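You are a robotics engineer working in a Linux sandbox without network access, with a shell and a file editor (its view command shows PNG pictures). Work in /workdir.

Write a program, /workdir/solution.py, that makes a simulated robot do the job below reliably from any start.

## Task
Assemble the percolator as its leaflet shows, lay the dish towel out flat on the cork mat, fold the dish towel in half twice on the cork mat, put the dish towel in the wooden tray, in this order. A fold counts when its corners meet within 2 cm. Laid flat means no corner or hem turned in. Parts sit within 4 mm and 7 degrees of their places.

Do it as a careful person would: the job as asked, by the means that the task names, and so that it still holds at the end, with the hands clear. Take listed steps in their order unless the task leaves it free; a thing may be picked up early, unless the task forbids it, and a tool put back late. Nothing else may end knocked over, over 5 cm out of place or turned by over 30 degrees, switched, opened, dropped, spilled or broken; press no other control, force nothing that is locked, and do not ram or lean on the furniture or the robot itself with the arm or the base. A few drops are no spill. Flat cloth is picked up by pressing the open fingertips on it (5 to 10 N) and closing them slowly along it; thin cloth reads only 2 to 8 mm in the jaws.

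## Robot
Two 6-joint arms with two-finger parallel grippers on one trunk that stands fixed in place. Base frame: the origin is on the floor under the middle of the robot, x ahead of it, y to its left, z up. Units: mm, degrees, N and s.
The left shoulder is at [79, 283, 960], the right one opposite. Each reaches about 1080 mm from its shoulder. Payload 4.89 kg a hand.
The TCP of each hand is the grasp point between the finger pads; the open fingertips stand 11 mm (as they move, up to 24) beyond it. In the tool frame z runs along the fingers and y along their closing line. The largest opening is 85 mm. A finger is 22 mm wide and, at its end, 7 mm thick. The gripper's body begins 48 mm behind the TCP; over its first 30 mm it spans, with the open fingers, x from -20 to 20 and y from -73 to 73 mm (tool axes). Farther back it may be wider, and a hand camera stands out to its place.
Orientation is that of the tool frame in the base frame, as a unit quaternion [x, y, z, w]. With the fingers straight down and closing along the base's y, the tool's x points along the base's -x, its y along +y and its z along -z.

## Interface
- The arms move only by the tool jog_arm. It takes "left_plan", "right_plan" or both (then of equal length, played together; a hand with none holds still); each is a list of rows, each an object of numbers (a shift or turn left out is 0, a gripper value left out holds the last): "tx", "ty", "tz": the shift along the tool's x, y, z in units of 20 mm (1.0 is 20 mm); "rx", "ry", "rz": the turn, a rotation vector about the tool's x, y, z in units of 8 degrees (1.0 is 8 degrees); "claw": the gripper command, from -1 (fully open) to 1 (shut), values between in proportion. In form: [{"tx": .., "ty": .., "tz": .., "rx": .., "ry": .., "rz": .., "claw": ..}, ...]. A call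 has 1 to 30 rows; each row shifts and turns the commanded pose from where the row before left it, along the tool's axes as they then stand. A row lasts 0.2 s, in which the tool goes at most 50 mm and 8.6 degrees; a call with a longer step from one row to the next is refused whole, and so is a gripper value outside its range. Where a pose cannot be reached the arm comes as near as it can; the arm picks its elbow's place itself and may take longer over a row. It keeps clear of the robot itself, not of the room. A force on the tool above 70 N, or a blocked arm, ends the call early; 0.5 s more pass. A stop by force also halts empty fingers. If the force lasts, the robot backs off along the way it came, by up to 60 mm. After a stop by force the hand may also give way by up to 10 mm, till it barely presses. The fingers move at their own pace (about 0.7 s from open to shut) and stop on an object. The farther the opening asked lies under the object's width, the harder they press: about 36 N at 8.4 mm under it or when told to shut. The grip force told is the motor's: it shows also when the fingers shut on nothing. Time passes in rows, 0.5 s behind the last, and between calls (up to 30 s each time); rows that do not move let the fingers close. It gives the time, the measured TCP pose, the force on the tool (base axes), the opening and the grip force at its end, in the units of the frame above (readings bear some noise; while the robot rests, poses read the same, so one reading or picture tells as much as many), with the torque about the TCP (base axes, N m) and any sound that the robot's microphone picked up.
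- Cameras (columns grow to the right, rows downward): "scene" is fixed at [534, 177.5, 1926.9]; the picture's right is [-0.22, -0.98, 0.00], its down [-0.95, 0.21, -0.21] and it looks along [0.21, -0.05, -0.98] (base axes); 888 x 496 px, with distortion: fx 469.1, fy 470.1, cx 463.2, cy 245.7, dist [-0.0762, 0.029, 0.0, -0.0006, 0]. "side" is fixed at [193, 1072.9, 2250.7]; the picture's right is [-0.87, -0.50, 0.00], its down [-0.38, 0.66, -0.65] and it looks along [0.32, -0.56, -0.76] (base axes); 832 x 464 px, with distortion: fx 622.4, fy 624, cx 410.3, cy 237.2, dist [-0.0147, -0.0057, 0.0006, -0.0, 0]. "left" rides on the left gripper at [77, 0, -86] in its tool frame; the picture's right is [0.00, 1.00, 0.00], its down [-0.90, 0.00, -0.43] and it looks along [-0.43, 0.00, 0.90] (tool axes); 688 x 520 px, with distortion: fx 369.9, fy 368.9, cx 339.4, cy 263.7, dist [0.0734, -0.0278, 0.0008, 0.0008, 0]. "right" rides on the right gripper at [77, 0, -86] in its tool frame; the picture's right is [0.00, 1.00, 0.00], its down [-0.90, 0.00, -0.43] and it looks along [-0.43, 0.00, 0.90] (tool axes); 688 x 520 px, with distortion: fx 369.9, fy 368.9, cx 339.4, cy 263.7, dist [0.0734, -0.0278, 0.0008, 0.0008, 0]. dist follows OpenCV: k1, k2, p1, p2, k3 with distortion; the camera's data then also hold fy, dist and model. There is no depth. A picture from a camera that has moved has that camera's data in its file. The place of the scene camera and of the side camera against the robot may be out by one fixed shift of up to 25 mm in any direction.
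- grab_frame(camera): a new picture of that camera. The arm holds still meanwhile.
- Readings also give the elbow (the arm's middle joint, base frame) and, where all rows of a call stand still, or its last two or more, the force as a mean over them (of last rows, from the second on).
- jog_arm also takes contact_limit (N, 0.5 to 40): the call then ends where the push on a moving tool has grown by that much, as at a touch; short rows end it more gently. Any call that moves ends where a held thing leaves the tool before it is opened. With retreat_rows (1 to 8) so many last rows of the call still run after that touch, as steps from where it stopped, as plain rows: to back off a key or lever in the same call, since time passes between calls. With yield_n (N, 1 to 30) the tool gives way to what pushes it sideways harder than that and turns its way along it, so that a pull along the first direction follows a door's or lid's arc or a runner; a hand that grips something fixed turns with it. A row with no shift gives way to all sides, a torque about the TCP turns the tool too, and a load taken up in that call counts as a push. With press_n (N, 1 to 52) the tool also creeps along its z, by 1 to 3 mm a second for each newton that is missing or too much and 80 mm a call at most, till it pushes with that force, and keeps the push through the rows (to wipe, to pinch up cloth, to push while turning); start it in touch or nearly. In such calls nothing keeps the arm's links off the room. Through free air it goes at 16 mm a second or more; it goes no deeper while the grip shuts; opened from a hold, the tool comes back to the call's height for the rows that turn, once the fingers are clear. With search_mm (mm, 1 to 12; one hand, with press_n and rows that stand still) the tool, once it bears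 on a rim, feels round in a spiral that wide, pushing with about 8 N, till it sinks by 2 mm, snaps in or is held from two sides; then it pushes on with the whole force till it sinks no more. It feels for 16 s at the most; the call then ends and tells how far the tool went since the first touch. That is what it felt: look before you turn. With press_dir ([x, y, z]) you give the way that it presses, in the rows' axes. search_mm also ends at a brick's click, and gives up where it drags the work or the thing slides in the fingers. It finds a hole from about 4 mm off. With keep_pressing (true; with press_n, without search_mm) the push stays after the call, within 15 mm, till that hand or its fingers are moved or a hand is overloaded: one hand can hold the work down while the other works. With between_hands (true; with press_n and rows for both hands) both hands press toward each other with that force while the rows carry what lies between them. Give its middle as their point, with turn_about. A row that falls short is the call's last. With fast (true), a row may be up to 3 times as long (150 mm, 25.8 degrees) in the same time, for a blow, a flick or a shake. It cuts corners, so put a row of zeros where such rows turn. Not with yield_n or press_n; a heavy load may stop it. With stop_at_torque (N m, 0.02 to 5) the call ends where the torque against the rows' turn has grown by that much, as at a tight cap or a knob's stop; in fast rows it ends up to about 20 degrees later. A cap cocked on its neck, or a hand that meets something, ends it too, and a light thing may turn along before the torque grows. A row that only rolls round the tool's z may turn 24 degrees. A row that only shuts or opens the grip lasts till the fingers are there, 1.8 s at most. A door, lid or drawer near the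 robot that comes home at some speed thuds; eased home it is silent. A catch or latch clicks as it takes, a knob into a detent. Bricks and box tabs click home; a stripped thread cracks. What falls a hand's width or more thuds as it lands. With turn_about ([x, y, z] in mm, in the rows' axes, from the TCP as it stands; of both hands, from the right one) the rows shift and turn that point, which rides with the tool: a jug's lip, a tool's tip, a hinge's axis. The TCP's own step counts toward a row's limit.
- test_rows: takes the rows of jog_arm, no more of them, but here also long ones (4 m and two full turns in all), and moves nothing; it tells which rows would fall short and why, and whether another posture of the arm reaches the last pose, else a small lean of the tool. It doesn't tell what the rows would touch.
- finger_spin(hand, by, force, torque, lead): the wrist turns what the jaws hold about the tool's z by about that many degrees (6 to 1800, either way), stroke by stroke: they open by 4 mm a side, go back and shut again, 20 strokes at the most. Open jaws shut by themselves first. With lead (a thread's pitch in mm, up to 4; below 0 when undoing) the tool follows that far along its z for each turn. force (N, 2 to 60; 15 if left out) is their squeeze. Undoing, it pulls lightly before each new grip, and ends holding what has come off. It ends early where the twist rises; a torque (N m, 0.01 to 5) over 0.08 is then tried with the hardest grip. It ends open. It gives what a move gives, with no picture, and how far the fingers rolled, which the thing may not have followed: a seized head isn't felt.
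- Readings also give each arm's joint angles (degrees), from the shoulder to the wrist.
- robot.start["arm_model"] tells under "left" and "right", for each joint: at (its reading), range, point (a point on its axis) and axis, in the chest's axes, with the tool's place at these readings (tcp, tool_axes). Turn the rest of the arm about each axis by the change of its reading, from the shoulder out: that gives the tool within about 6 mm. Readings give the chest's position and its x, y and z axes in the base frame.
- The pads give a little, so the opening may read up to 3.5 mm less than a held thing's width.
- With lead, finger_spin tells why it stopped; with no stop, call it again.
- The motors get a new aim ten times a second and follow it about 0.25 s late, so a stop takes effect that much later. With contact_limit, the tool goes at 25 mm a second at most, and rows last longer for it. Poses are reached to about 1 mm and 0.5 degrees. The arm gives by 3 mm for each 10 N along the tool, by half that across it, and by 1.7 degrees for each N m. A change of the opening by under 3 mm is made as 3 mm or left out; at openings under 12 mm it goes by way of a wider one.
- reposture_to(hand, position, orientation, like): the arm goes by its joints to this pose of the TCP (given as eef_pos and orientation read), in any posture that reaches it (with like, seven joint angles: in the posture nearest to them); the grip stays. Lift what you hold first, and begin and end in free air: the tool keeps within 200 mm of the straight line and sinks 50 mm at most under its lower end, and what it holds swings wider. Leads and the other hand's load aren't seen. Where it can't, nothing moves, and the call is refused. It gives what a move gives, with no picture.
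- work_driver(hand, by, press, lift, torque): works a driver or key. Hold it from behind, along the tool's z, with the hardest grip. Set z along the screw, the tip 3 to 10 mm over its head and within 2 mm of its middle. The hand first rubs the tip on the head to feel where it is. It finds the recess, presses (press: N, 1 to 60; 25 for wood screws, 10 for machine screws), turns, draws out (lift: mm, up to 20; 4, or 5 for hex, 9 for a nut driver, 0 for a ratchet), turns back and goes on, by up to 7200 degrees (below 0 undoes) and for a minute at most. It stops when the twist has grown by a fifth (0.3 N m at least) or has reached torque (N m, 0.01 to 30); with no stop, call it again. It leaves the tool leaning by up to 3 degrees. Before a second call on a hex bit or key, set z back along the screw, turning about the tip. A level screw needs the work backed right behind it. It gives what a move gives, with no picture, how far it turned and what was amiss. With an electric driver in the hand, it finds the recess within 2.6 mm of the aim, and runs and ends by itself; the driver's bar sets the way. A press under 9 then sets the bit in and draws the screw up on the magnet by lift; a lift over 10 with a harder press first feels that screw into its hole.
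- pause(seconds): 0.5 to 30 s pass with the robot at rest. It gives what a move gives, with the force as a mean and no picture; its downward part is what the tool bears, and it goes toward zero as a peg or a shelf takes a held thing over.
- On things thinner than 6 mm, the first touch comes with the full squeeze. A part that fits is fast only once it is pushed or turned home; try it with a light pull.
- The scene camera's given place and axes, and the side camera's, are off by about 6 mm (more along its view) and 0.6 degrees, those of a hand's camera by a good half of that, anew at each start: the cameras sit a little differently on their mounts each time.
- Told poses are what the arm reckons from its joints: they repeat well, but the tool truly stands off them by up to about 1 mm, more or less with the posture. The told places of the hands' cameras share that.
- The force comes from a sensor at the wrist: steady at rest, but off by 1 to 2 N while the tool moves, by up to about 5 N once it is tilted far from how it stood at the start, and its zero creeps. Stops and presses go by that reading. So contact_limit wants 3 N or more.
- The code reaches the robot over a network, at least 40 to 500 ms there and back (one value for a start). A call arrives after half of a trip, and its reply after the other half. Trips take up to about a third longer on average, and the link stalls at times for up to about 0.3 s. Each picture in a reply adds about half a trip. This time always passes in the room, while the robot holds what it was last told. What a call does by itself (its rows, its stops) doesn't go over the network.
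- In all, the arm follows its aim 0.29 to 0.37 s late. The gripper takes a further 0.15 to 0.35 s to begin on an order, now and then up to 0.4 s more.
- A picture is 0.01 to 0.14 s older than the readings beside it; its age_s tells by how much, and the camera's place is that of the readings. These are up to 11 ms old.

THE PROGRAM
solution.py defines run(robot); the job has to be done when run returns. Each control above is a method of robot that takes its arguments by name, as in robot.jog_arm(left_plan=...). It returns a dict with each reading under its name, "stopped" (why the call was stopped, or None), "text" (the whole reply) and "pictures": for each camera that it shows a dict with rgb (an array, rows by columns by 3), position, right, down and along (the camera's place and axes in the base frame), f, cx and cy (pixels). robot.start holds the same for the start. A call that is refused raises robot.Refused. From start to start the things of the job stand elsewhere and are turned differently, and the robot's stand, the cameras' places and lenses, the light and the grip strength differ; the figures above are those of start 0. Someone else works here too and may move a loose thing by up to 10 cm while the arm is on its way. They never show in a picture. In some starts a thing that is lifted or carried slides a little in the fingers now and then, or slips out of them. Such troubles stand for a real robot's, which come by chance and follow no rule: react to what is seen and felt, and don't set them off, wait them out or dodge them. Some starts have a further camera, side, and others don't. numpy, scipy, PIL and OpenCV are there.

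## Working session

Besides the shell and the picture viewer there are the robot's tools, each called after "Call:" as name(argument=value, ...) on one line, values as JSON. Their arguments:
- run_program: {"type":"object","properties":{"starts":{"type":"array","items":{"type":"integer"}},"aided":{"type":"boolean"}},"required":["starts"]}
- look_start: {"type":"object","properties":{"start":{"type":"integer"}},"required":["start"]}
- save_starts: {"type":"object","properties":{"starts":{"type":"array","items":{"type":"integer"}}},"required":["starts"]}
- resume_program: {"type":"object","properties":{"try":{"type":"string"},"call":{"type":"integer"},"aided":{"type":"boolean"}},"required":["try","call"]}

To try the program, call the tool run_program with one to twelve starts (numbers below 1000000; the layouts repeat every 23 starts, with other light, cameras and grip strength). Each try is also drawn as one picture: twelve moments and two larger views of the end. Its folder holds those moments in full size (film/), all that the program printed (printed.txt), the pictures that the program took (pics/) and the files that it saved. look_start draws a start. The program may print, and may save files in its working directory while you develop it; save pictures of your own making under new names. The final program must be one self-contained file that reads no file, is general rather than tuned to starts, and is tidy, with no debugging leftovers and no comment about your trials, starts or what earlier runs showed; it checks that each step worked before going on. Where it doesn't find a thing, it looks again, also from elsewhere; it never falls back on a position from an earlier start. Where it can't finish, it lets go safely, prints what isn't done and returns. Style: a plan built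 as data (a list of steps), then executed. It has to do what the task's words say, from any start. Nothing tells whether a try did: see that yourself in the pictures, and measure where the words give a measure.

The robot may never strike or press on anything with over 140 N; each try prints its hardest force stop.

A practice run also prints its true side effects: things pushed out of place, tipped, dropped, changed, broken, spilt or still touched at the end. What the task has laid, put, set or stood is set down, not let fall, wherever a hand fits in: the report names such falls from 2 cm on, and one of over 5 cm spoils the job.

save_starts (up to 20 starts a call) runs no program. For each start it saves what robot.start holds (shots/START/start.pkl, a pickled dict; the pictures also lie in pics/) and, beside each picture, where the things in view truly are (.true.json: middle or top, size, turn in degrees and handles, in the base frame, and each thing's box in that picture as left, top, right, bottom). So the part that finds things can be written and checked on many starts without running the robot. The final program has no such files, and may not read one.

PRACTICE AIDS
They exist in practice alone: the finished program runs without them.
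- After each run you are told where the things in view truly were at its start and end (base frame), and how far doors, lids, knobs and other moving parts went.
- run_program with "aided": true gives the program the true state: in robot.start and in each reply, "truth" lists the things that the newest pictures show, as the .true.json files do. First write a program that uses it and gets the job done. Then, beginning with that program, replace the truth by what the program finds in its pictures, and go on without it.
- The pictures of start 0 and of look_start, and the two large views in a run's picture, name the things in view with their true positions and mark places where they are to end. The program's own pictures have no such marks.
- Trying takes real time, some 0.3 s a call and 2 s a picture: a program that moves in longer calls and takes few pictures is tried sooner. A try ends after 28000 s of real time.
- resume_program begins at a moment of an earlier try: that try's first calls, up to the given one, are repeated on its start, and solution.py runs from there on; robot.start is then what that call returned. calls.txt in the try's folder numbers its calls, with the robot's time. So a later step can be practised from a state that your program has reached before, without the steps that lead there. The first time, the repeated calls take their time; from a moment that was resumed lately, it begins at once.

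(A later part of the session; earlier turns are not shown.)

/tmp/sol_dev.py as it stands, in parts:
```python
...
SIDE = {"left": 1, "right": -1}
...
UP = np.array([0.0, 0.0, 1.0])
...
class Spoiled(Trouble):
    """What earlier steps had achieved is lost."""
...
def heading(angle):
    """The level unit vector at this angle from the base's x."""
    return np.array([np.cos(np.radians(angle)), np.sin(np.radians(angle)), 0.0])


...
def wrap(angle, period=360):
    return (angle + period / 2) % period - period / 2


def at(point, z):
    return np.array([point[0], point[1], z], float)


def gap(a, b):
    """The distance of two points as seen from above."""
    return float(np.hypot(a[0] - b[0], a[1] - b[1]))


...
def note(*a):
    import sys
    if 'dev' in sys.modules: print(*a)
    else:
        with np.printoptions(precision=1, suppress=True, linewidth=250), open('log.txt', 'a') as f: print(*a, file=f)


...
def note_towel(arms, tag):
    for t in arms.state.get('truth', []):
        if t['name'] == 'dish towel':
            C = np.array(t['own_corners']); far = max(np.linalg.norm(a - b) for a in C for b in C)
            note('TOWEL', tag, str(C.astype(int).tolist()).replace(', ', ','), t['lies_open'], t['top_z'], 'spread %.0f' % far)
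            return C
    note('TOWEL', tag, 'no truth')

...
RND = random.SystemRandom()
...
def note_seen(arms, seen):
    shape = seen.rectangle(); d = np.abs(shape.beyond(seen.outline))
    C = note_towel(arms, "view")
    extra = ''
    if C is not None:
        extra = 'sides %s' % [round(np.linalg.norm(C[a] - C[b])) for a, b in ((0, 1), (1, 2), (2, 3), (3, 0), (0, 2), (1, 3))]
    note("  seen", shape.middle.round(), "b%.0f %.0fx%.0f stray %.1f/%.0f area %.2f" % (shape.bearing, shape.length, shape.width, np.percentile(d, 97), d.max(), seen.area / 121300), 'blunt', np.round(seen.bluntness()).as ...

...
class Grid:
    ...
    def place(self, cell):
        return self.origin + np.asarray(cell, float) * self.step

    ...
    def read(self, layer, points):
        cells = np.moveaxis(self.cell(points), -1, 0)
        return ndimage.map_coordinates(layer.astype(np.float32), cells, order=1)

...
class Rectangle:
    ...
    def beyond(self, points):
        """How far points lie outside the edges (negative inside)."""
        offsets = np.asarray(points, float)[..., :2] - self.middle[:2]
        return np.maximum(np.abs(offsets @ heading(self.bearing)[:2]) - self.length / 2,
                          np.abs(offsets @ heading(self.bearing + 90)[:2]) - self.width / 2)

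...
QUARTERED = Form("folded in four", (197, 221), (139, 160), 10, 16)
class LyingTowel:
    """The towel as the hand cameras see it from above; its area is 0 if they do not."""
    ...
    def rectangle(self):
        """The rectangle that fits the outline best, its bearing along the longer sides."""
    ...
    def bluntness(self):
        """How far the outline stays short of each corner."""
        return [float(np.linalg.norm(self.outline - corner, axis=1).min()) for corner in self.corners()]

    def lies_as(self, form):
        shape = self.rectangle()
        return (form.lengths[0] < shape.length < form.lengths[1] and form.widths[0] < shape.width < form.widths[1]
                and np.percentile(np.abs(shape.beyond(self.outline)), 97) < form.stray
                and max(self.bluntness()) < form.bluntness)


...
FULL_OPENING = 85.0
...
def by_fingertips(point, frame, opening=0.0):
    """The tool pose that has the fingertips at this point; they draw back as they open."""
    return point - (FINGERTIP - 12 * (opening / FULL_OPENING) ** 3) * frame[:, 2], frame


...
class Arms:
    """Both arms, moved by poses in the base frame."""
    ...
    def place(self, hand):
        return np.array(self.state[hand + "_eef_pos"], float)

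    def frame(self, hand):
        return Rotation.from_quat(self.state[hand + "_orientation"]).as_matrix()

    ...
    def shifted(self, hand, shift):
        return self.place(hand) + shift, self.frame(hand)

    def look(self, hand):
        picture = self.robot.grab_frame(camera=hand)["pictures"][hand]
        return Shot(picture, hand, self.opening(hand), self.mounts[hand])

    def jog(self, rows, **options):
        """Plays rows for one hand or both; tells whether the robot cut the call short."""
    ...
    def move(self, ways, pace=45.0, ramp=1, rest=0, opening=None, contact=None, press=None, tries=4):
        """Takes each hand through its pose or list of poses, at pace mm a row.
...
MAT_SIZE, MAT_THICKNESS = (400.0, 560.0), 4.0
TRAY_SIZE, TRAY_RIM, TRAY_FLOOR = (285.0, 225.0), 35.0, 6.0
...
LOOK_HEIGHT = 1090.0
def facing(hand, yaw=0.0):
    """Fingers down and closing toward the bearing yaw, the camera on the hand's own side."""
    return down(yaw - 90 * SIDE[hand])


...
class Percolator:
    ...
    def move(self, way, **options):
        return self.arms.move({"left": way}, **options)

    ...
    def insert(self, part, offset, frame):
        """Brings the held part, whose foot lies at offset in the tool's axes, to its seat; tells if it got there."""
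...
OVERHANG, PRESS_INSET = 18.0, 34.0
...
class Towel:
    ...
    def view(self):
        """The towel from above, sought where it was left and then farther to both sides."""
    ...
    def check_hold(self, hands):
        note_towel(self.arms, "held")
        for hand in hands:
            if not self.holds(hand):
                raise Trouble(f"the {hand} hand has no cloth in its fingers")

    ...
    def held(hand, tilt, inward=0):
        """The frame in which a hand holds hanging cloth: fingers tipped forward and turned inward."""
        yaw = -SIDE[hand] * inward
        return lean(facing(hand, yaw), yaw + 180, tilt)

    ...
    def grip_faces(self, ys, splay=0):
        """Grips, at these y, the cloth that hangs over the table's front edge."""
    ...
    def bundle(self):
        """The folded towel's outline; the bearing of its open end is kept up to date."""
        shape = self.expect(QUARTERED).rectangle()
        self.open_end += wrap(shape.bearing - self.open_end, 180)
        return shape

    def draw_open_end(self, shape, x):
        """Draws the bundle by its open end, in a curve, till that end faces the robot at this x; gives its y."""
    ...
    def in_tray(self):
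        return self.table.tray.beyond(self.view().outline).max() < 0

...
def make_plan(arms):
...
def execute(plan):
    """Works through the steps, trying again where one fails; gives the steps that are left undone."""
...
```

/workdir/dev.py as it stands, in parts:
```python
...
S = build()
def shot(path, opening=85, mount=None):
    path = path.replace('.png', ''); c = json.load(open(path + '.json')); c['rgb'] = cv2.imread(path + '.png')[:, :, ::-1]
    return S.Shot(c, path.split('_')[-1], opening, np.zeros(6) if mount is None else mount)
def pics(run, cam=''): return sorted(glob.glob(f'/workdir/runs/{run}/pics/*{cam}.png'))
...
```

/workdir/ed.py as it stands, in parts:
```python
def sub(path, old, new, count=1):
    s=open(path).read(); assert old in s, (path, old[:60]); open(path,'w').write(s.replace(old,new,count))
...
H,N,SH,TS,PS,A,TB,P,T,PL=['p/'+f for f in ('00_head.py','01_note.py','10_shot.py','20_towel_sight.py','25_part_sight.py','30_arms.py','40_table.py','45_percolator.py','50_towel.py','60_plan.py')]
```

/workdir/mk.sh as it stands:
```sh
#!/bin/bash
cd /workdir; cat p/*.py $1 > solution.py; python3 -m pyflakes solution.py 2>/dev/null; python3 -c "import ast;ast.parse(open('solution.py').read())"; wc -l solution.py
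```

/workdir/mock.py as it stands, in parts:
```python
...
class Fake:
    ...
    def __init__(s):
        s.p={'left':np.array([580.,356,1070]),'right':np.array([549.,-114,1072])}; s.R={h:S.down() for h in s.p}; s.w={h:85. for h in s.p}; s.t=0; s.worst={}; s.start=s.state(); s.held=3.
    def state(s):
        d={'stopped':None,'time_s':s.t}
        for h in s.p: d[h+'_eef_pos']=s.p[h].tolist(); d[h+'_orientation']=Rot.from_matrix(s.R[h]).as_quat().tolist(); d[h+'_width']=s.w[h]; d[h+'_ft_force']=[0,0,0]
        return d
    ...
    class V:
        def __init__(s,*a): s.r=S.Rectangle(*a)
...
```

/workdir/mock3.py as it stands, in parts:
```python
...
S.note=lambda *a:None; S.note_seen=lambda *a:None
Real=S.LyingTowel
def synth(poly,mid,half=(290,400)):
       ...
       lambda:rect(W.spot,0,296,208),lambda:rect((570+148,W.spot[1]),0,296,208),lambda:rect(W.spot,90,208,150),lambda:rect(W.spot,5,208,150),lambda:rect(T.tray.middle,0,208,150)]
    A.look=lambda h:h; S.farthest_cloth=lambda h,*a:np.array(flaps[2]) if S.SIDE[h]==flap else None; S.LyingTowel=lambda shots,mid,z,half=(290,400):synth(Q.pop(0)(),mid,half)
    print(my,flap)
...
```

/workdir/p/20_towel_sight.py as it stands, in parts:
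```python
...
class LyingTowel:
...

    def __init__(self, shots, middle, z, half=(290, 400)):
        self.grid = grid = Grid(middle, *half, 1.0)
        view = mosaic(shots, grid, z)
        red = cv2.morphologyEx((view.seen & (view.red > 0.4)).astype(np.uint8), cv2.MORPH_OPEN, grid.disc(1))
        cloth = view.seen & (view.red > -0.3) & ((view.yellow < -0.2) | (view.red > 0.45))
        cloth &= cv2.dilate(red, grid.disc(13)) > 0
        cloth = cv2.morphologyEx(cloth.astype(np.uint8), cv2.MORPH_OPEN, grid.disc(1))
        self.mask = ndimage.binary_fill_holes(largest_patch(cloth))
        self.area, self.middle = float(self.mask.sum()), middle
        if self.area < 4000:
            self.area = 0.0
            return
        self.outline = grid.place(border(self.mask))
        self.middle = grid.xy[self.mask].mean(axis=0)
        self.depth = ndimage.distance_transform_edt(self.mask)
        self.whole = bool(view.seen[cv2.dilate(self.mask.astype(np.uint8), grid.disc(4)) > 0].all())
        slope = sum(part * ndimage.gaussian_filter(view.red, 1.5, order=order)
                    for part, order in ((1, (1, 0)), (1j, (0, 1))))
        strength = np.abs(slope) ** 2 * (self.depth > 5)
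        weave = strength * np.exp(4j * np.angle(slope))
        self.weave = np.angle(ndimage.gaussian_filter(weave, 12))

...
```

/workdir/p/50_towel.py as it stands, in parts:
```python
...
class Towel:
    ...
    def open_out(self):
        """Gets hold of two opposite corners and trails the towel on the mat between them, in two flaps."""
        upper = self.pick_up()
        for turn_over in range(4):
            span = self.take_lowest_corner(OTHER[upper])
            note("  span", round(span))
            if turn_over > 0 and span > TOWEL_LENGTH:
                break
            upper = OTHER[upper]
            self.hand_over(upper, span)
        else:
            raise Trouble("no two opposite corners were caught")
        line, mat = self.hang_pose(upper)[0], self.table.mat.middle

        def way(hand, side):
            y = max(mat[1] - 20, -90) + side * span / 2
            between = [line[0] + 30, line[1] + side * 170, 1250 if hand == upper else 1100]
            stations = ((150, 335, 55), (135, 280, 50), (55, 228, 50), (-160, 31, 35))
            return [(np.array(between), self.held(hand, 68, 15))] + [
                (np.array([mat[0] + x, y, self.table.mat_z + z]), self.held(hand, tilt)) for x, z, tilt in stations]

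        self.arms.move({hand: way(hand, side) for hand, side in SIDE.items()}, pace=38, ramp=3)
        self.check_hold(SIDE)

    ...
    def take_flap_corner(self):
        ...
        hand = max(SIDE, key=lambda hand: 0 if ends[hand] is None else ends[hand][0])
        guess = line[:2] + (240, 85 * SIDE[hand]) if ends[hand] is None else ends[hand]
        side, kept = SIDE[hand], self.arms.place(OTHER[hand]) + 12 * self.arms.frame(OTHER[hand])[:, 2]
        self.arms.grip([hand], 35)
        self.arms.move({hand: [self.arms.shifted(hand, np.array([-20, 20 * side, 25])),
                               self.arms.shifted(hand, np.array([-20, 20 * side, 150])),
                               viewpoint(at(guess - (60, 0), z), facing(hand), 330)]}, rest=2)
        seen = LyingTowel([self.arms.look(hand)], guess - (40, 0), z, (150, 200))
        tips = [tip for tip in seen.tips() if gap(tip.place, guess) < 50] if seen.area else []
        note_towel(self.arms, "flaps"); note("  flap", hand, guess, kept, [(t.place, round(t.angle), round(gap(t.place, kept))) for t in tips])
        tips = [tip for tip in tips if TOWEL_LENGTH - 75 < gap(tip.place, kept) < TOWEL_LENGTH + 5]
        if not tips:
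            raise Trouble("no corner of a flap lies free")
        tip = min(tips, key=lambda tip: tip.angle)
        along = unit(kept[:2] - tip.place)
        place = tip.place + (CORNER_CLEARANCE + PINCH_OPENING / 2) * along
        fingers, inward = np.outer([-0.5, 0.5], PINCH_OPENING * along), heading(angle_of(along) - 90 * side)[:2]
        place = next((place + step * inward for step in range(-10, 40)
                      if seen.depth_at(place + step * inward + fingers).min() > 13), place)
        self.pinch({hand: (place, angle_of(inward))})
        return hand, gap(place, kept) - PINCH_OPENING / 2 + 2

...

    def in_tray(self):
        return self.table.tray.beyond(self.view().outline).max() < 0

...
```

```bash
cd /workdir && cat ed.py && cp -r p p_v37 && python3 - <<'E'
from ed import *
sub(TS,'''    def __init__(self, shots, middle, z, half=(290, 400)):''','''    def __init__(self, shots, middle, z, half=(290, 400), on_wood=False):''')
sub(TS,'''        cloth = view.seen & (view.red > -0.3) & ((view.yellow < -0.2) | (view.red > 0.45))
''','''        pale = view.yellow < -0.2
        if on_wood and red.any():
            pale &= ndimage.maximum_filter(view.grey, 3) > np.median(view.grey[red > 0]) + 0.33
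        cloth = view.seen & (view.red > -0.3) & (pale | (view.red > 0.45))
''')
s=open(T).read()
i=s.index('    def in_tray(self):')
s=s[:i]+'''    def lay_in_tray(self, y, length, offset):
        """Carries the bundle by the end held at this y and trails it into the tray.

        A short drag with the fingers nearly level evens out the layers, which fan out when they are bent.
        """
        floor, free = self.table.mat_z - MAT_THICKNESS + TRAY_FLOOR, length - OVERHANG + 2
        edge, far = np.array([self.table.front, y, floor]), at(self.table.tray.middle + (length / 2, offset), floor)
        way = [by_fingertips(place + (x, 0, z), self.held("right", tilt)) for place, x, z, tilt in (
            (edge, 40, 120, 55), (edge, 150, free + 63, 30), (far, 2, free + 63, 25), (far, 2, free + 5, 25),
            (far, -18, free - 22, 25), (far, 18 - free, 54, 68), (far, 14 - free, 35, 50), (far, 11 - free, 14, 30))]
        self.arms.move({"right": way[:2]}, pace=28, ramp=3, rest=1)
        self.check_hold(["right"])
        self.spot = self.table.tray.middle
        self.arms.move({"right": way[2]}, pace=28, ramp=4, rest=3)
        self.check_hold(["right"])
        self.arms.move({"right": way[3:6]}, pace=22, ramp=2, rest=1)
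        note_towel(self.arms, "level")
        self.arms.move({"right": way[6:]}, pace=15, ramp=2)
        self.check_hold(["right"])
        self.arms.move({"right": self.arms.shifted("right", 3 * UP)}, opening=18, rest=3)
        self.arms.move({"right": [self.arms.shifted("right", np.array(shift)) for shift in ([-22, 0, 14], [-30, 0, 120])]},
                       pace=20)

    def stow(self, attempt):
        """Turns the bundle's open end to the robot, takes all four layers there and lays it in the tray."""
        tray, shape = self.table.tray, self.bundle()
        if tray.beyond(self.seen.outline).min() < 5:
            raise Spoiled("the towel has fallen on the tray")
        if abs(wrap(180 - self.open_end)) > 25:
            self.draw_open_end(shape, self.table.front + 40)
            shape = self.bundle()
        offset = RND.choice([12, 26]) * self.open_side; note("  offset", offset)
        y = self.draw_open_end(shape, self.table.front - OVERHANG) + offset
        self.grip_faces({"right": y})
        self.lay_in_tray(y, shape.length, offset)
        self.arms.move({"right": (at(tray.middle + (-10, 20), LOOK_HEIGHT - 30), facing("right"))},
                       rest=2, opening=FULL_OPENING)
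        seen = LyingTowel([self.arms.look("right")], tray.middle, self.table.mat_z + 9, (190, 160), on_wood=True)
        if seen.area: note_seen(self.arms, seen)
        if not (seen.area and seen.lies_as(QUARTERED) and tray.beyond(seen.outline).max() < -5):
            raise Spoiled("the towel does not lie folded inside the tray")
'''
open(T,'w').write(s)
sub(T,'''if gap(tip.place, guess) < 50] if seen.area else []''','''if gap(tip.place, guess) < 100] if seen.area else []''')
sub(T,'''        tip = min(tips, key=lambda tip: tip.angle)
''','''        tip = min(tips, key=lambda tip: gap(tip.place, guess) + tip.angle / 2)
''')
sub(T,'''        self.arms.move({hand: way(hand, side) for hand, side in SIDE.items()}, pace=38, ramp=3)
''','''        variant = RND.choice([0, 1]); note("  variant", variant)
        if variant:
            self.arms.move({hand: way(hand, side)[:2] for hand, side in SIDE.items()}, pace=38, ramp=3, rest=1)
            hit = self.arms.move({hand: self.arms.shifted(hand, 18 * heading(90 * side)) for hand, side in SIDE.items()}, pace=4, contact=3.5)
            span = gap(self.arms.place("left"), self.arms.place("right")) - 5
            note("  taut", hit, round(span + 5), self.arms.state["left_ft_force"], self.arms.state["right_ft_force"]); note_towel(self.arms, "taut")
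            self.arms.move({hand: way(hand, side)[1] for hand, side in SIDE.items()})
            self.arms.jog({hand: [dict(zip(("tx", "ty", "tz"), (k * 135 * UP @ self.arms.frame(hand) / 20).tolist()))
                                  for k in (0.5, 0.5, -1, 1, -1, 1, -1, 0, 0, 0)] for hand in SIDE}, fast=True)
            note_towel(self.arms, "shaken")
        self.arms.move({hand: way(hand, side)[2 * variant:] for hand, side in SIDE.items()}, pace=38, ramp=3)
''')
E
cat > x/loop.py <<'E'


def run(robot):
    import traceback
    V.update(limit=2900)
    try:
        plan = make_plan(Arms(robot))
        while not execute(plan):
            note("END DONE")
            plan = plan[-4:]
            for step in plan: step.failures = 0
        note("END")
    except Exception: note('EXC', traceback.format_exc())
E
sed -i 's/lambda shots,mid,z,half=(290,400):/lambda shots,mid,z,half=(290,400),on_wood=0:/' mock3.py; cat mock.py | head -50; python3 mock3.py
```

```text
def sub(path, old, new, count=1):
    s=open(path).read(); assert old in s, (path, old[:60]); open(path,'w').write(s.replace(old,new,count))
def between(path, a, b, new):
    s=open(path).read(); i=s.index(a); j=s.index(b,i) if b else len(s); open(path,'w').write(s[:i]+new+s[j:])
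H,N,SH,TS,PS,A,TB,P,T,PL=['p/'+f for f in ('00_head.py','01_note.py','10_shot.py','20_towel_sight.py','25_part_sight.py','30_arms.py','40_table.py','45_percolator.py','50_towel.py','60_plan.py')]
from dev import *
from scipy.spatial.transform import Rotation as Rot
class Fake:
    class Refused(Exception): pass
    def __init__(s):
        s.p={'left':np.array([580.,356,1070]),'right':np.array([549.,-114,1072])}; s.R={h:S.down() for h in s.p}; s.w={h:85. for h in s.p}; s.t=0; s.worst={}; s.start=s.state(); s.held=3.
    def state(s):
        d={'stopped':None,'time_s':s.t}
        for h in s.p: d[h+'_eef_pos']=s.p[h].tolist(); d[h+'_orientation']=Rot.from_matrix(s.R[h]).as_quat().tolist(); d[h+'_width']=s.w[h]; d[h+'_ft_force']=[0,0,0]
        return d
    def jog_arm(s,left_plan=None,right_plan=None,**k):
        n=len(left_plan or right_plan); assert n<=30
        for i in range(n):
            for h,pl in (('left',left_plan),('right',right_plan)):
                if not pl: continue
                r=pl[i]; t=20*np.array([r.get(a,0) for a in('tx','ty','tz')]); q=8*np.array([r.get(a,0) for a in('rx','ry','rz')])
                assert np.linalg.norm(t)<=50 and np.linalg.norm(q)<=8.6,(t,q)
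                s.p[h]=s.p[h]+s.R[h]@t; s.R[h]=s.R[h]@Rot.from_rotvec(q,degrees=True).as_matrix()
                if 'claw' in r: s.w[h]=max((1-r['claw'])*42.5,s.held)
                b,st,bend=S.arm_plane(h,s.p[h],s.R[h]); ax=S.heading(b+90); d5=S.unit(np.cross(s.R[h][:,2],ax))
                roll=np.degrees(np.arctan2(np.cross(d5,-s.R[h][:,0])@-s.R[h][:,2],d5@-s.R[h][:,0]))
                for nm,v in (('roll',abs(roll)),('stretch',st),('bend',bend),('-sing',-np.linalg.norm(np.cross(s.R[h][:,2],ax)))): s.worst[h[0]+nm]=round(max(s.worst.get(h[0]+nm,-1e9),v),2)
            s.worst['-gap']=round(max(s.worst.get('-gap',-1e9),-np.linalg.norm(s.p['left']-s.p['right'])))
        s.t+=n*.2+.5; return s.state()
    def report(s,tag): print(tag,'t%.0f'%s.t,{k:float(v) for k,v in s.worst.items()}); s.worst={}
S.note_state=lambda a:None; S.note_towel=lambda a,t:None
if __name__=='__main__':
  def pair(run,a,b): return [shot(f'runs/{run}/pics/{a:03d}_left'),shot(f'runs/{run}/pics/{b:03d}_right')]
  flat=S.LyingTowel(pair('011_start3',107,108),[780,30],746); print(flat.rectangle(),flat.flaw(flat.rectangle()),[round(h.merit,2) for h in flat.hems()])
  part=S.LyingTowel(pair('007_start19',60,61),[780,30],746); print([(round(h.merit,2),h.outward) for h in part.hems()])
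  S.note=lambda *a:None
  for my in (-110,90):
    r=Fake(); A=S.Arms(r); A.look=lambda h:None; T=S.Table(A); T.mat=S.Rectangle(np.array([810.,my]),0,400,560); T.mat_z=744; W=S.Towel(A,T)
    ov=lambda m=None: T.overview(W.middle if m is None else m)
    ov(); r.report('overview')
    def low(hand):
        g=S.at(A.place(S.OTHER[hand]),1020)
        for i,d in ((35,400),(55,300),(15,300)): A.move({hand:W.level_view(hand,g,i,d)},opening=85)
        return g
    W.lowest_corner=low
    W.open_out(part); r.report('open_out'); ov()
    for hem in flat.hems()[:2]+part.hems()[:1]: W.lay_by_hem(flat,hem); ov(); r.report('hem')
    class V:
        def __init__(s,*a): s.r=S.Rectangle(*a)
        def rectangle(s): return s.r
    W.view=lambda m=None:(ov(m),V(W.middle,90,420,300))[1]; W.fold_once(0); r.report('fold1')
    W.view=lambda m=None:(ov(m),V(W.landing,60 if my>50 else -60,300,210))[1]; W.fold_again(0); r.report('fold2')
    T.find_tray=lambda:S.Rectangle(np.array([790.,my-423]),0,285,225)
    W.view=lambda m=None:(ov(m),V(W.landing-(25,0),90,210,150))[1]
    W.stow(0); r.report('stow')
-110 1
spread t95 {'lroll': 98.06, 'lstretch': 803.88, 'lbend': 256.88, 'l-sing': -0.67, 'rroll': 115.85, 'rstretch': 800.4, 'rbend': 266.6, 'r-sing': -0.55, '-gap': -256.0}
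fold_once t120 {'lroll': 73.18, 'lstretch': 803.77, 'lbend': 115.68, 'l-sing': -0.9, 'rroll': 81.55, 'rstretch': 803.6, 'rbend': 117.31, 'r-sing': -0.82, '-gap': -243.0}
fold_again t142 {'lroll': 83.64, 'lstretch': 803.72, 'lbend': 262.67, 'l-sing': -0.89, 'rroll': 83.36, 'rstretch': 801.7, 'rbend': 265.79, 'r-sing': -0.98, '-gap': -164.0}
stow t192 {'lroll': 89.84, 'lstretch': 742.43, 'lbend': 103.88, 'l-sing': -1.0, '-gap': -217.0, 'rroll': 113.92, 'rstretch': 755.3, 'rbend': 242.86, 'r-sing': -0.63}
smooth t218 {'lroll': 113.64, 'lstretch': 803.55, 'lbend': 133.57, 'l-sing': -1.0, 'rroll': 143.17, 'rstretch': 766.15, 'rbend': 142.83, 'r-sing': -1.0, '-gap': -231.0}
lower t229 {'lroll': 89.6, 'lstretch': 802.69, 'lbend': 132.32, 'l-sing': -0.93, 'rroll': 91.58, 'rstretch': 648.79, 'rbend': 188.91, 'r-sing': -0.71, '-gap': -260.0}
-110 -1
spread t94 {'lroll': 98.06, 'lstretch': 803.88, 'lbend': 256.88, 'l-sing': -0.67, 'rroll': 115.85, 'rstretch': 800.14, 'rbend': 266.6, 'r-sing': -0.55, '-gap': -256.0}
smooth t218 {'lroll': 113.64, 'lstretch': 803.77, 'lbend': 262.67, 'l-sing': -0.89, 'rroll': 143.17, 'rstretch': 803.6, 'rbend': 265.79, 'r-sing': -0.63, '-gap': -164.0}
lower t228 {'lroll': 89.6, 'lstretch': 802.69, 'lbend': 132.32, 'l-sing': -0.93, 'rroll': 91.58, 'rstretch': 648.79, 'rbend': 188.91, 'r-sing': -0.71, '-gap': -260.0}
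-10 1
spread t94 {'lroll': 99.84, 'lstretch': 803.73, 'lbend': 266.52, 'l-sing': -0.62, 'rroll': 112.52, 'rstretch': 802.51, 'rbend': 267.11, 'r-sing': -0.6, '-gap': -256.0}
fold_once t119 {'lroll': 73.18, 'lstretch': 803.77, 'lbend': 127.3, 'l-sing': -0.9, 'rroll': 81.55, 'rstretch': 803.6, 'rbend': 117.31, 'r-sing': -0.82, '-gap': -243.0}
fold_again t141 {'lroll': 83.64, 'lstretch': 803.72, 'lbend': 262.67, 'l-sing': -0.89, 'rroll': 83.36, 'rstretch': 801.7, 'rbend': 265.79, 'r-sing': -0.98, '-gap': -164.0}
stow t191 {'lroll': 100.47, 'lstretch': 742.07, 'lbend': 104.19, 'l-sing': -1.0, '-gap': -256.0, 'rroll': 111.71, 'rstretch': 755.3, 'rbend': 246.84, 'r-sing': -0.62}
smooth t218 {'lroll': 122.3, 'lstretch': 803.8, 'lbend': 138.05, 'l-sing': -1.0, 'rroll': 132.94, 'rstretch': 778.04, 'rbend': 141.34, 'r-sing': -1.0, '-gap': -231.0}
lower t228 {'lroll': 92.14, 'lstretch': 803.51, 'lbend': 140.32, 'l-sing': -0.96, 'rroll': 126.52, 'rstretch': 670.35, 'rbend': 196.26, 'r-sing': -0.85, '-gap': -260.0}
-10 -1
spread t94 {'lroll': 99.84, 'lstretch': 803.73, 'lbend': 266.52, 'l-sing': -0.62, 'rroll': 112.52, 'rstretch': 801.88, 'rbend': 267.11, 'r-sing': -0.6, '-gap': -256.0}
smooth t218 {'lroll': 122.3, 'lstretch': 803.8, 'lbend': 262.67, 'l-sing': -0.89, 'rroll': 132.94, 'rstretch': 803.6, 'rbend': 265.79, 'r-sing': -0.62, '-gap': -164.0}
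lower t228 {'lroll': 92.14, 'lstretch': 803.51, 'lbend': 140.32, 'l-sing': -0.96, 'rroll': 126.52, 'rstretch': 670.35, 'rbend': 196.26, 'r-sing': -0.85, '-gap': -260.0}
90 1
spread t93 {'lroll': 115.0, 'lstretch': 803.86, 'lbend': 267.08, 'l-sing': -0.56, 'rroll': 98.49, 'rstretch': 803.57, 'rbend': 266.56, 'r-sing': -0.66, '-gap': -256.0}
fold_once t118 {'lroll': 81.55, 'lstretch': 803.6, 'lbend': 117.31, 'l-sing': -0.82, 'rroll': 73.18, 'rstretch': 803.77, 'rbend': 128.04, 'r-sing': -0.9, '-gap': -243.0}
fold_again t140 {'lroll': 83.36, 'lstretch': 801.7, 'lbend': 265.79, 'l-sing': -0.98, 'rroll': 83.64, 'rstretch': 803.72, 'rbend': 262.67, 'r-sing': -0.89, '-gap': -164.0}
stow t186 {'lroll': 110.88, 'lstretch': 745.92, 'lbend': 104.14, 'l-sing': -1.0, '-gap': -256.0, 'rroll': 97.45, 'rstretch': 764.39, 'rbend': 267.53, 'r-sing': -0.87}
smooth t212 {'lroll': 131.93, 'lstretch': 779.85, 'lbend': 141.11, 'l-sing': -1.0, 'rroll': 123.23, 'rstretch': 800.94, 'rbend': 138.42, 'r-sing': -1.0, '-gap': -231.0}
lower t222 {'lroll': 94.43, 'lstretch': 785.17, 'lbend': 145.23, 'l-sing': -0.99, 'rroll': 116.55, 'rstretch': 703.79, 'rbend': 198.27, 'r-sing': -0.94, '-gap': -260.0}
90 -1
spread t93 {'lroll': 115.0, 'lstretch': 803.86, 'lbend': 267.08, 'l-sing': -0.56, 'rroll': 98.49, 'rstretch': 803.64, 'rbend': 266.56, 'r-sing': -0.66, '-gap': -256.0}
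smooth t212 {'lroll': 131.93, 'lstretch': 803.6, 'lbend': 265.79, 'l-sing': -0.82, 'rroll': 123.23, 'rstretch': 803.77, 'rbend': 267.53, 'r-sing': -0.87, '-gap': -164.0}
lower t222 {'lroll': 94.43, 'lstretch': 785.17, 'lbend': 145.23, 'l-sing': -0.99, 'rroll': 116.55, 'rstretch': 703.79, 'rbend': 198.27, 'r-sing': -0.94, '-gap': -260.0}
```

```bash
cd /workdir && grep -c "variant" p/50_towel.py; sed -i 's/assert np.linalg.norm(t)<=50 and/assert np.linalg.norm(t)<=(150 if k.get("fast") else 50) and/' mock.py; cat > /tmp/m4.py <<'E'
import sys; sys.path.insert(0,'/workdir')
src=open('/workdir/mock3.py').read().replace("Real=S.LyingTowel","Real=S.LyingTowel; S.RND=type('R',(),{'choice':staticmethod(lambda a:a[-1])})")
exec(src)
E
python3 /tmp/m4.py | grep -E "spread|Err|Trouble" | cut -c1-170
```

```text
3
spread t100 {'lroll': 98.06, 'lstretch': 803.88, 'lbend': 256.88, 'l-sing': -0.67, 'rroll': 115.85, 'rstretch': 800.14, 'rbend': 266.6, 'r-sing': -0.55, '-gap': -256.0}
spread t100 {'lroll': 98.06, 'lstretch': 803.88, 'lbend': 256.88, 'l-sing': -0.67, 'rroll': 115.85, 'rstretch': 800.14, 'rbend': 266.6, 'r-sing': -0.55, '-gap': -256.0}
spread t100 {'lroll': 99.84, 'lstretch': 803.73, 'lbend': 266.52, 'l-sing': -0.62, 'rroll': 112.52, 'rstretch': 803.71, 'rbend': 267.11, 'r-sing': -0.6, '-gap': -256.0}
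spread t100 {'lroll': 99.84, 'lstretch': 803.73, 'lbend': 266.52, 'l-sing': -0.62, 'rroll': 112.52, 'rstretch': 803.94, 'rbend': 267.11, 'r-sing': -0.6, '-gap': -256.0}
spread t99 {'lroll': 115.0, 'lstretch': 803.86, 'lbend': 267.08, 'l-sing': -0.56, 'rroll': 98.49, 'rstretch': 803.57, 'rbend': 266.56, 'r-sing': -0.66, '-gap': -256.0}
spread t99 {'lroll': 115.0, 'lstretch': 803.86, 'lbend': 267.08, 'l-sing': -0.56, 'rroll': 98.49, 'rstretch': 803.57, 'rbend': 266.56, 'r-sing': -0.66, '-gap': -256.0}
```

```bash
cd /workdir && ./mk.sh x/loop.py && python3 - <<'E'
from views import *
for run,y in (('037_start3',-383),('037_start16',-433)):
    log=open(f'runs/{run}/log.txt').read(); m=np.array([float(x) for x in re.findall(r'calibrate \[(.*?)\]',log)[-1].split()])
    t=S.LyingTowel([shot(pics(run)[-1],85,m[6:12])],np.array([790,y]),753,(190,160),True); print(t.rectangle(),np.round(t.bluntness()),t.lies_as(S.QUARTERED))
E
```

```text
1659 solution.py
Rectangle(middle=array([ 789.32, -382.93]), bearing=np.float64(1.7103162050425027), length=np.float64(211.83232391379585), width=np.float64(148.67154671114764)) [ 1.  0.  1. 11.] True
Rectangle(middle=array([ 788.72, -431.87]), bearing=np.float64(-0.8785237277934357), length=np.float64(206.4938880529808), width=np.float64(142.3084925895442)) [0. 7. 1. 6.] True
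```

Call:
run_program(starts=[100,101,102,103,104,105,106,107,108,109], aided=true)

```text
start 100: the program ran to its end; ended at 744 s after 326 calls; force stops 0; side effects: none; picture: runs/038_start100/film.png
truly, at the start (base frame, mm): coffee pot middle [930.0, 507.0, 797.0], turned 98.0 degrees; pump stem middle [639.0, 560.0, 804.0], turned 67.0 degrees; coffee basket middle [625.0, 428.0, 758.0], turned 107.0 degrees; spreader plate middle [761.0, 448.0, 746.0], turned 117.0 degrees; coffee pot lid middle [767.0, 607.0, 759.0], turned 120.0 degrees; dish towel middle [803.0, 46.0, 768.0], its own corners [[675.0, 40.0, 762.0], [773.0, 29.0, 755.0], [961.0, 14.0, 750.0], [798.0, -49.0, 745.0]], 20% lying open; cork mat top [810.0, 90.0, 744.0], turned -90.0 degrees; wooden tray top [790.0, -333.0, 746.0], turned -90.0 degrees
truly, at the end (base frame, mm): coffee pot middle [930.0, 507.0, 797.0], turned 98.0 degrees; pump stem middle [930.0, 496.0, 808.0], turned 92.0 degrees; coffee basket middle [929.0, 495.0, 834.0], turned 109.0 degrees; spreader plate middle [929.0, 496.0, 858.0], turned 115.0 degrees; coffee pot lid middle [931.0, 495.0, 868.0], turned 168.0 degrees; dish towel middle [788.0, 68.0, 747.0], its own corners [[929.0, -116.0, 746.0], [638.0, -121.0, 745.0], [660.0, 172.0, 747.0], [944.0, 169.0, 745.0]], 78% lying open; cork mat top [810.0, 90.0, 744.0], turned -90.0 degrees; wooden tray top [790.0, -333.0, 746.0], turned -90.0 degrees; wooden tray middle [790.0, -333.0, 757.0], turned -90.0 degrees

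start 101: the program ran to its end; ended at 728 s after 299 calls; force stops 0; side effects: none; picture: runs/038_start101/film.png
truly, at the start (base frame, mm): coffee pot middle [903.0, 345.0, 797.0], turned -7.0 degrees; pump stem middle [661.0, 485.0, 804.0], turned -21.0 degrees; coffee basket middle [664.0, 331.0, 758.0], turned -50.0 degrees; spreader plate middle [762.0, 335.0, 746.0], turned 112.0 degrees; coffee pot lid middle [873.0, 476.0, 759.0], turned -108.0 degrees; dish towel middle [829.0, -75.0, 769.0], its own corners [[714.0, -47.0, 745.0], [814.0, -79.0, 752.0], [969.0, -115.0, 746.0], [810.0, -158.0, 745.0]], 19% lying open; cork mat top [810.0, -10.0, 744.0], turned -90.0 degrees; wooden tray top [790.0, -433.0, 746.0], turned -90.0 degrees; wooden tray middle [790.0, -433.0, 757.0], turned -90.0 degrees
truly, at the end (base frame, mm): coffee pot middle [903.0, 345.0, 797.0], turned -7.0 degrees; pump stem middle [892.0, 345.0, 808.0], turned 11.0 degrees; coffee basket middle [892.0, 345.0, 834.0], turned -18.0 degrees; spreader plate middle [892.0, 345.0, 858.0], turned 114.0 degrees; coffee pot lid middle [892.0, 347.0, 868.0], turned -22.0 degrees; dish towel middle [765.0, -43.0, 746.0], its own corners [[915.0, 59.0, 750.0], [619.0, 57.0, 750.0], [618.0, 53.0, 748.0], [914.0, 57.0, 745.0]], 52% lying open; cork mat top [810.0, -10.0, 744.0], turned -90.0 degrees; wooden tray top [790.0, -433.0, 746.0], turned -90.0 degrees; wooden tray middle [790.0, -433.0, 757.0], turned -90.0 degrees

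start 102: the program ran to its end; ended at 658 s after 318 calls; force stops 0; side effects: none; picture: runs/038_start102/film.png
truly, at the start (base frame, mm): coffee pot middle [936.0, 398.0, 797.0], turned -148.0 degrees; pump stem middle [664.0, 463.0, 804.0], turned -159.0 degrees; coffee basket middle [772.0, 534.0, 758.0], turned -158.0 degrees; spreader plate middle [678.0, 348.0, 746.0], turned 71.0 degrees; coffee pot lid middle [789.0, 417.0, 759.0], turned -177.0 degrees; dish towel middle [833.0, 55.0, 766.0], its own corners [[706.0, 19.0, 745.0], [811.0, 37.0, 745.0], [981.0, 49.0, 745.0], [867.0, 104.0, 745.0]], 18% lying open; cork mat top [810.0, -10.0, 744.0], turned -90.0 degrees; wooden tray top [790.0, -433.0, 746.0], turned -90.0 degrees
truly, at the end (base frame, mm): coffee pot middle [936.0, 398.0, 797.0], turned -148.0 degrees; pump stem middle [945.0, 403.0, 808.0], turned -139.0 degrees; coffee basket middle [944.0, 403.0, 834.0], turned -113.0 degrees; spreader plate middle [944.0, 403.0, 858.0], turned 72.0 degrees; coffee pot lid middle [946.0, 404.0, 868.0], turned -164.0 degrees; dish towel middle [862.0, 2.0, 749.0], its own corners [[917.0, -246.0, 746.0], [897.0, 30.0, 745.0], [688.0, 138.0, 745.0], [950.0, 71.0, 745.0]], 40% lying open; cork mat top [810.0, -10.0, 744.0], turned -90.0 degrees; wooden tray top [790.0, -433.0, 746.0], turned -90.0 degrees; wooden tray middle [790.0, -433.0, 757.0], turned -90.0 degrees

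start 103: the program ran to its end; ended at 714 s after 313 calls; force stops 0; side effects: none; picture: runs/038_start103/film.png
truly, at the start (base frame, mm): coffee pot middle [918.0, 437.0, 797.0], turned 87.0 degrees; pump stem middle [661.0, 491.0, 804.0], turned -82.0 degrees; coffee basket middle [669.0, 351.0, 758.0], turned 126.0 degrees; spreader plate middle [775.0, 357.0, 746.0], turned -79.0 degrees; coffee pot lid middle [787.0, 477.0, 759.0], turned 50.0 degrees; dish towel middle [812.0, -35.0, 767.0], its own corners [[683.0, -23.0, 754.0], [784.0, -34.0, 745.0], [950.0, -41.0, 747.0], [787.0, -86.0, 782.0]], 20% lying open; cork mat top [810.0, -10.0, 744.0], turned -90.0 degrees; wooden tray top [790.0, -433.0, 746.0], turned -90.0 degrees
truly, at the end (base frame, mm): coffee pot middle [918.0, 437.0, 797.0], turned 87.0 degrees; pump stem middle [917.0, 426.0, 808.0], turned -59.0 degrees; coffee basket middle [917.0, 426.0, 834.0], turned 119.0 degrees; spreader plate middle [916.0, 426.0, 858.0], turned -97.0 degrees; coffee pot lid middle [916.0, 426.0, 868.0], turned 81.0 degrees; dish towel middle [688.0, -190.0, 735.0], its own corners [[927.0, -227.0, 757.0], [673.0, -246.0, 745.0], [561.0, -230.0, 602.0], [589.0, -103.0, 711.0]], 33% lying open; cork mat top [810.0, -10.0, 744.0], turned -90.0 degrees; wooden tray top [790.0, -433.0, 746.0], turned -90.0 degrees; percolator leaflet middle [1133.0, 181.0, 873.0], turned -87.0 degrees; wooden tray middle [790.0, -433.0, 757.0], turned -90.0 degrees

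start 104: the program ran to its end; ended at 708 s after 332 calls; force stops 0; side effects: none; picture: runs/038_start104/film.png
truly, at the start (base frame, mm): coffee pot middle [929.0, 339.0, 797.0], turned -35.0 degrees; pump stem middle [627.0, 490.0, 804.0], turned 150.0 degrees; coffee basket middle [677.0, 357.0, 758.0], turned 164.0 degrees; spreader plate middle [771.0, 349.0, 746.0], turned -56.0 degrees; coffee pot lid middle [807.0, 512.0, 759.0], turned -106.0 degrees; dish towel middle [825.0, -29.0, 770.0], its own corners [[702.0, 0.0, 746.0], [800.0, -46.0, 746.0], [954.0, -68.0, 747.0], [772.0, -41.0, 803.0]], 18% lying open; cork mat top [810.0, -10.0, 744.0], turned -90.0 degrees; wooden tray top [790.0, -433.0, 746.0], turned -90.0 degrees
truly, at the end (base frame, mm): coffee pot middle [929.0, 339.0, 797.0], turned -35.0 degrees; pump stem middle [920.0, 346.0, 808.0], turned -180.0 degrees; coffee basket middle [920.0, 346.0, 834.0], turned 171.0 degrees; spreader plate middle [920.0, 346.0, 858.0], turned -50.0 degrees; coffee pot lid middle [920.0, 346.0, 868.0], turned -46.0 degrees; dish towel middle [767.0, -54.0, 745.0], its own corners [[916.0, -259.0, 749.0], [624.0, -260.0, 745.0], [626.0, 157.0, 745.0], [918.0, 147.0, 757.0]], 99% lying open; cork mat top [810.0, -10.0, 744.0], turned -90.0 degrees; wooden tray top [790.0, -433.0, 746.0], turned -90.0 degrees; wooden tray middle [790.0, -433.0, 757.0], turned -90.0 degrees

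start 105: the program ran to its end; ended at 822 s after 412 calls; force stops 0; side effects: none; picture: runs/038_start105/film.png
truly, at the start (base frame, mm): coffee pot middle [922.0, 369.0, 797.0], turned -37.0 degrees; pump stem middle [682.0, 469.0, 804.0], turned -139.0 degrees; coffee basket middle [657.0, 360.0, 758.0], turned -56.0 degrees; spreader plate middle [783.0, 362.0, 746.0], turned -99.0 degrees; coffee pot lid middle [814.0, 513.0, 759.0], turned 93.0 degrees; dish towel middle [805.0, 20.0, 765.0], its own corners [[667.0, 53.0, 749.0], [764.0, 37.0, 745.0], [933.0, 13.0, 747.0], [764.0, 4.0, 804.0]], 21% lying open; cork mat top [810.0, -10.0, 744.0], turned -90.0 degrees; wooden tray top [790.0, -433.0, 746.0], turned -90.0 degrees
truly, at the end (base frame, mm): coffee pot middle [922.0, 369.0, 797.0], turned -37.0 degrees; pump stem middle [911.0, 376.0, 808.0], turned -114.0 degrees; coffee basket middle [912.0, 377.0, 834.0], turned -62.0 degrees; spreader plate middle [912.0, 376.0, 858.0], turned -106.0 degrees; coffee pot lid middle [913.0, 376.0, 868.0], turned 153.0 degrees; dish towel middle [777.0, -58.0, 747.0], its own corners [[920.0, 125.0, 752.0], [629.0, 140.0, 746.0], [655.0, -174.0, 754.0], [924.0, -213.0, 745.0]], 81% lying open; cork mat top [810.0, -10.0, 744.0], turned -90.0 degrees; wooden tray top [790.0, -433.0, 746.0], turned -90.0 degrees; wooden tray middle [790.0, -433.0, 757.0], turned -90.0 degrees

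start 106: the program ran to its end; ended at 750 s after 366 calls; force stops 0; side effects: none; picture: runs/038_start106/film.png
truly, at the start (base frame, mm): coffee pot middle [891.0, 314.0, 797.0], turned -15.0 degrees; pump stem middle [723.0, 445.0, 804.0], turned -17.0 degrees; coffee basket middle [633.0, 307.0, 758.0], turned -15.0 degrees; spreader plate middle [730.0, 344.0, 746.0], turned 110.0 degrees; coffee pot lid middle [833.0, 438.0, 759.0], turned -87.0 degrees; dish towel middle [849.0, -154.0, 766.0], its own corners [[733.0, -100.0, 759.0], [814.0, -141.0, 745.0], [985.0, -183.0, 745.0], [802.0, -185.0, 797.0]], 17% lying open; cork mat top [810.0, -60.0, 744.0], turned -90.0 degrees; wooden tray top [790.0, -483.0, 746.0], turned -90.0 degrees
truly, at the end (base frame, mm): coffee pot middle [891.0, 314.0, 797.0], turned -15.0 degrees; pump stem middle [879.0, 318.0, 808.0], turned 18.0 degrees; coffee basket middle [879.0, 318.0, 834.0], turned 23.0 degrees; spreader plate middle [880.0, 318.0, 858.0], turned 118.0 degrees; coffee pot lid middle [880.0, 317.0, 868.0], turned 4.0 degrees; dish towel middle [773.0, -103.0, 746.0], its own corners [[922.0, -310.0, 746.0], [633.0, -304.0, 745.0], [627.0, 106.0, 751.0], [922.0, 99.0, 745.0]], 100% lying open; cork mat top [810.0, -60.0, 744.0], turned -90.0 degrees; wooden tray top [790.0, -483.0, 746.0], turned -90.0 degrees; wooden tray middle [790.0, -483.0, 757.0], turned -90.0 degrees

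start 107: the program ran to its end; ended at 658 s after 315 calls; force stops 0; side effects: none; picture: runs/038_start107/film.png
truly, at the start (base frame, mm): coffee pot middle [942.0, 317.0, 797.0], turned -10.0 degrees; pump stem middle [716.0, 504.0, 804.0], turned 6.0 degrees; coffee basket middle [696.0, 409.0, 758.0], turned -68.0 degrees; spreader plate middle [788.0, 336.0, 746.0], turned 70.0 degrees; coffee pot lid middle [850.0, 467.0, 759.0], turned -58.0 degrees; dish towel middle [824.0, -51.0, 769.0], its own corners [[687.0, -38.0, 747.0], [792.0, -63.0, 745.0], [955.0, -72.0, 745.0], [782.0, -22.0, 772.0]], 16% lying open; cork mat top [810.0, -10.0, 744.0], turned -90.0 degrees; wooden tray top [790.0, -433.0, 746.0], turned -90.0 degrees
truly, at the end (base frame, mm): coffee pot middle [942.0, 317.0, 797.0], turned -10.0 degrees; pump stem middle [931.0, 320.0, 808.0], turned 49.0 degrees; coffee basket middle [931.0, 319.0, 834.0], turned -45.0 degrees; spreader plate middle [931.0, 319.0, 858.0], turned 78.0 degrees; coffee pot lid middle [930.0, 320.0, 868.0], turned 6.0 degrees; dish towel middle [783.0, -69.0, 748.0], its own corners [[944.0, 88.0, 745.0], [719.0, -86.0, 746.0], [640.0, -259.0, 751.0], [884.0, -189.0, 746.0]], 70% lying open; cork mat top [810.0, -10.0, 744.0], turned -90.0 degrees; wooden tray top [790.0, -433.0, 746.0], turned -90.0 degrees; wooden tray middle [790.0, -433.0, 757.0], turned -90.0 degrees

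start 108: the program ran to its end; ended at 729 s after 355 calls; force stops 0; side effects: none; picture: runs/038_start108/film.png
truly, at the start (base frame, mm): coffee pot middle [918.0, 322.0, 797.0], turned 49.0 degrees; pump stem middle [707.0, 497.0, 804.0], turned 74.0 degrees; coffee basket middle [663.0, 364.0, 758.0], turned -157.0 degrees; spreader plate middle [784.0, 392.0, 746.0], turned 170.0 degrees; coffee pot lid middle [843.0, 506.0, 759.0], turned 86.0 degrees; dish towel middle [850.0, -49.0, 766.0], its own corners [[715.0, -16.0, 745.0], [800.0, -64.0, 745.0], [939.0, -98.0, 745.0], [803.0, -1.0, 758.0]], 20% lying open; cork mat top [810.0, -10.0, 744.0], turned -90.0 degrees; wooden tray top [790.0, -433.0, 746.0], turned -90.0 degrees
truly, at the end (base frame, mm): coffee pot middle [918.0, 322.0, 797.0], turned 49.0 degrees; pump stem middle [910.0, 314.0, 808.0], turned 119.0 degrees; coffee basket middle [909.0, 314.0, 834.0], turned -144.0 degrees; spreader plate middle [910.0, 314.0, 858.0], turned -155.0 degrees; coffee pot lid middle [910.0, 314.0, 868.0], turned 159.0 degrees; dish towel middle [696.0, -29.0, 752.0], its own corners [[658.0, -286.0, 748.0], [786.0, -114.0, 745.0], [654.0, 224.0, 745.0], [683.0, 87.0, 745.0]], 45% lying open; cork mat top [810.0, -10.0, 744.0], turned -90.0 degrees; wooden tray top [790.0, -433.0, 746.0], turned -90.0 degrees; wooden tray middle [790.0, -433.0, 757.0], turned -90.0 degrees; percolator leaflet middle [1129.0, 122.0, 873.0], turned -88.0 degrees

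start 109: the program ran to its end; ended at 725 s after 360 calls; force stops 0; side effects: none; picture: runs/038_start109/film.png
truly, at the start (base frame, mm): coffee pot middle [940.0, 421.0, 797.0], turned -125.0 degrees; pump stem middle [795.0, 514.0, 804.0], turned 50.0 degrees; coffee basket middle [695.0, 452.0, 758.0], turned 86.0 degrees; spreader plate middle [785.0, 401.0, 746.0], turned -49.0 degrees; coffee pot lid middle [930.0, 598.0, 759.0], turned 143.0 degrees; dish towel middle [835.0, 95.0, 766.0], its own corners [[714.0, 175.0, 756.0], [790.0, 110.0, 745.0], [929.0, 15.0, 745.0], [866.0, 146.0, 755.0]], 19% lying open; cork mat top [810.0, 90.0, 744.0], turned -90.0 degrees; wooden tray top [790.0, -333.0, 746.0], turned -90.0 degrees
truly, at the end (base frame, mm): coffee pot middle [940.0, 421.0, 797.0], turned -125.0 degrees; pump stem middle [946.0, 431.0, 808.0], turned 87.0 degrees; coffee basket middle [946.0, 431.0, 834.0], turned 100.0 degrees; spreader plate middle [947.0, 431.0, 858.0], turned -52.0 degrees; coffee pot lid middle [947.0, 430.0, 868.0], turned 167.0 degrees; dish towel middle [784.0, 32.0, 746.0], its own corners [[912.0, 237.0, 747.0], [638.0, 215.0, 755.0], [655.0, -171.0, 745.0], [937.0, -153.0, 760.0]], 92% lying open; cork mat top [810.0, 90.0, 744.0], turned -90.0 degrees; wooden tray top [790.0, -333.0, 746.0], turned -90.0 degrees; wooden tray middle [790.0, -333.0, 757.0], turned -90.0 degrees
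```

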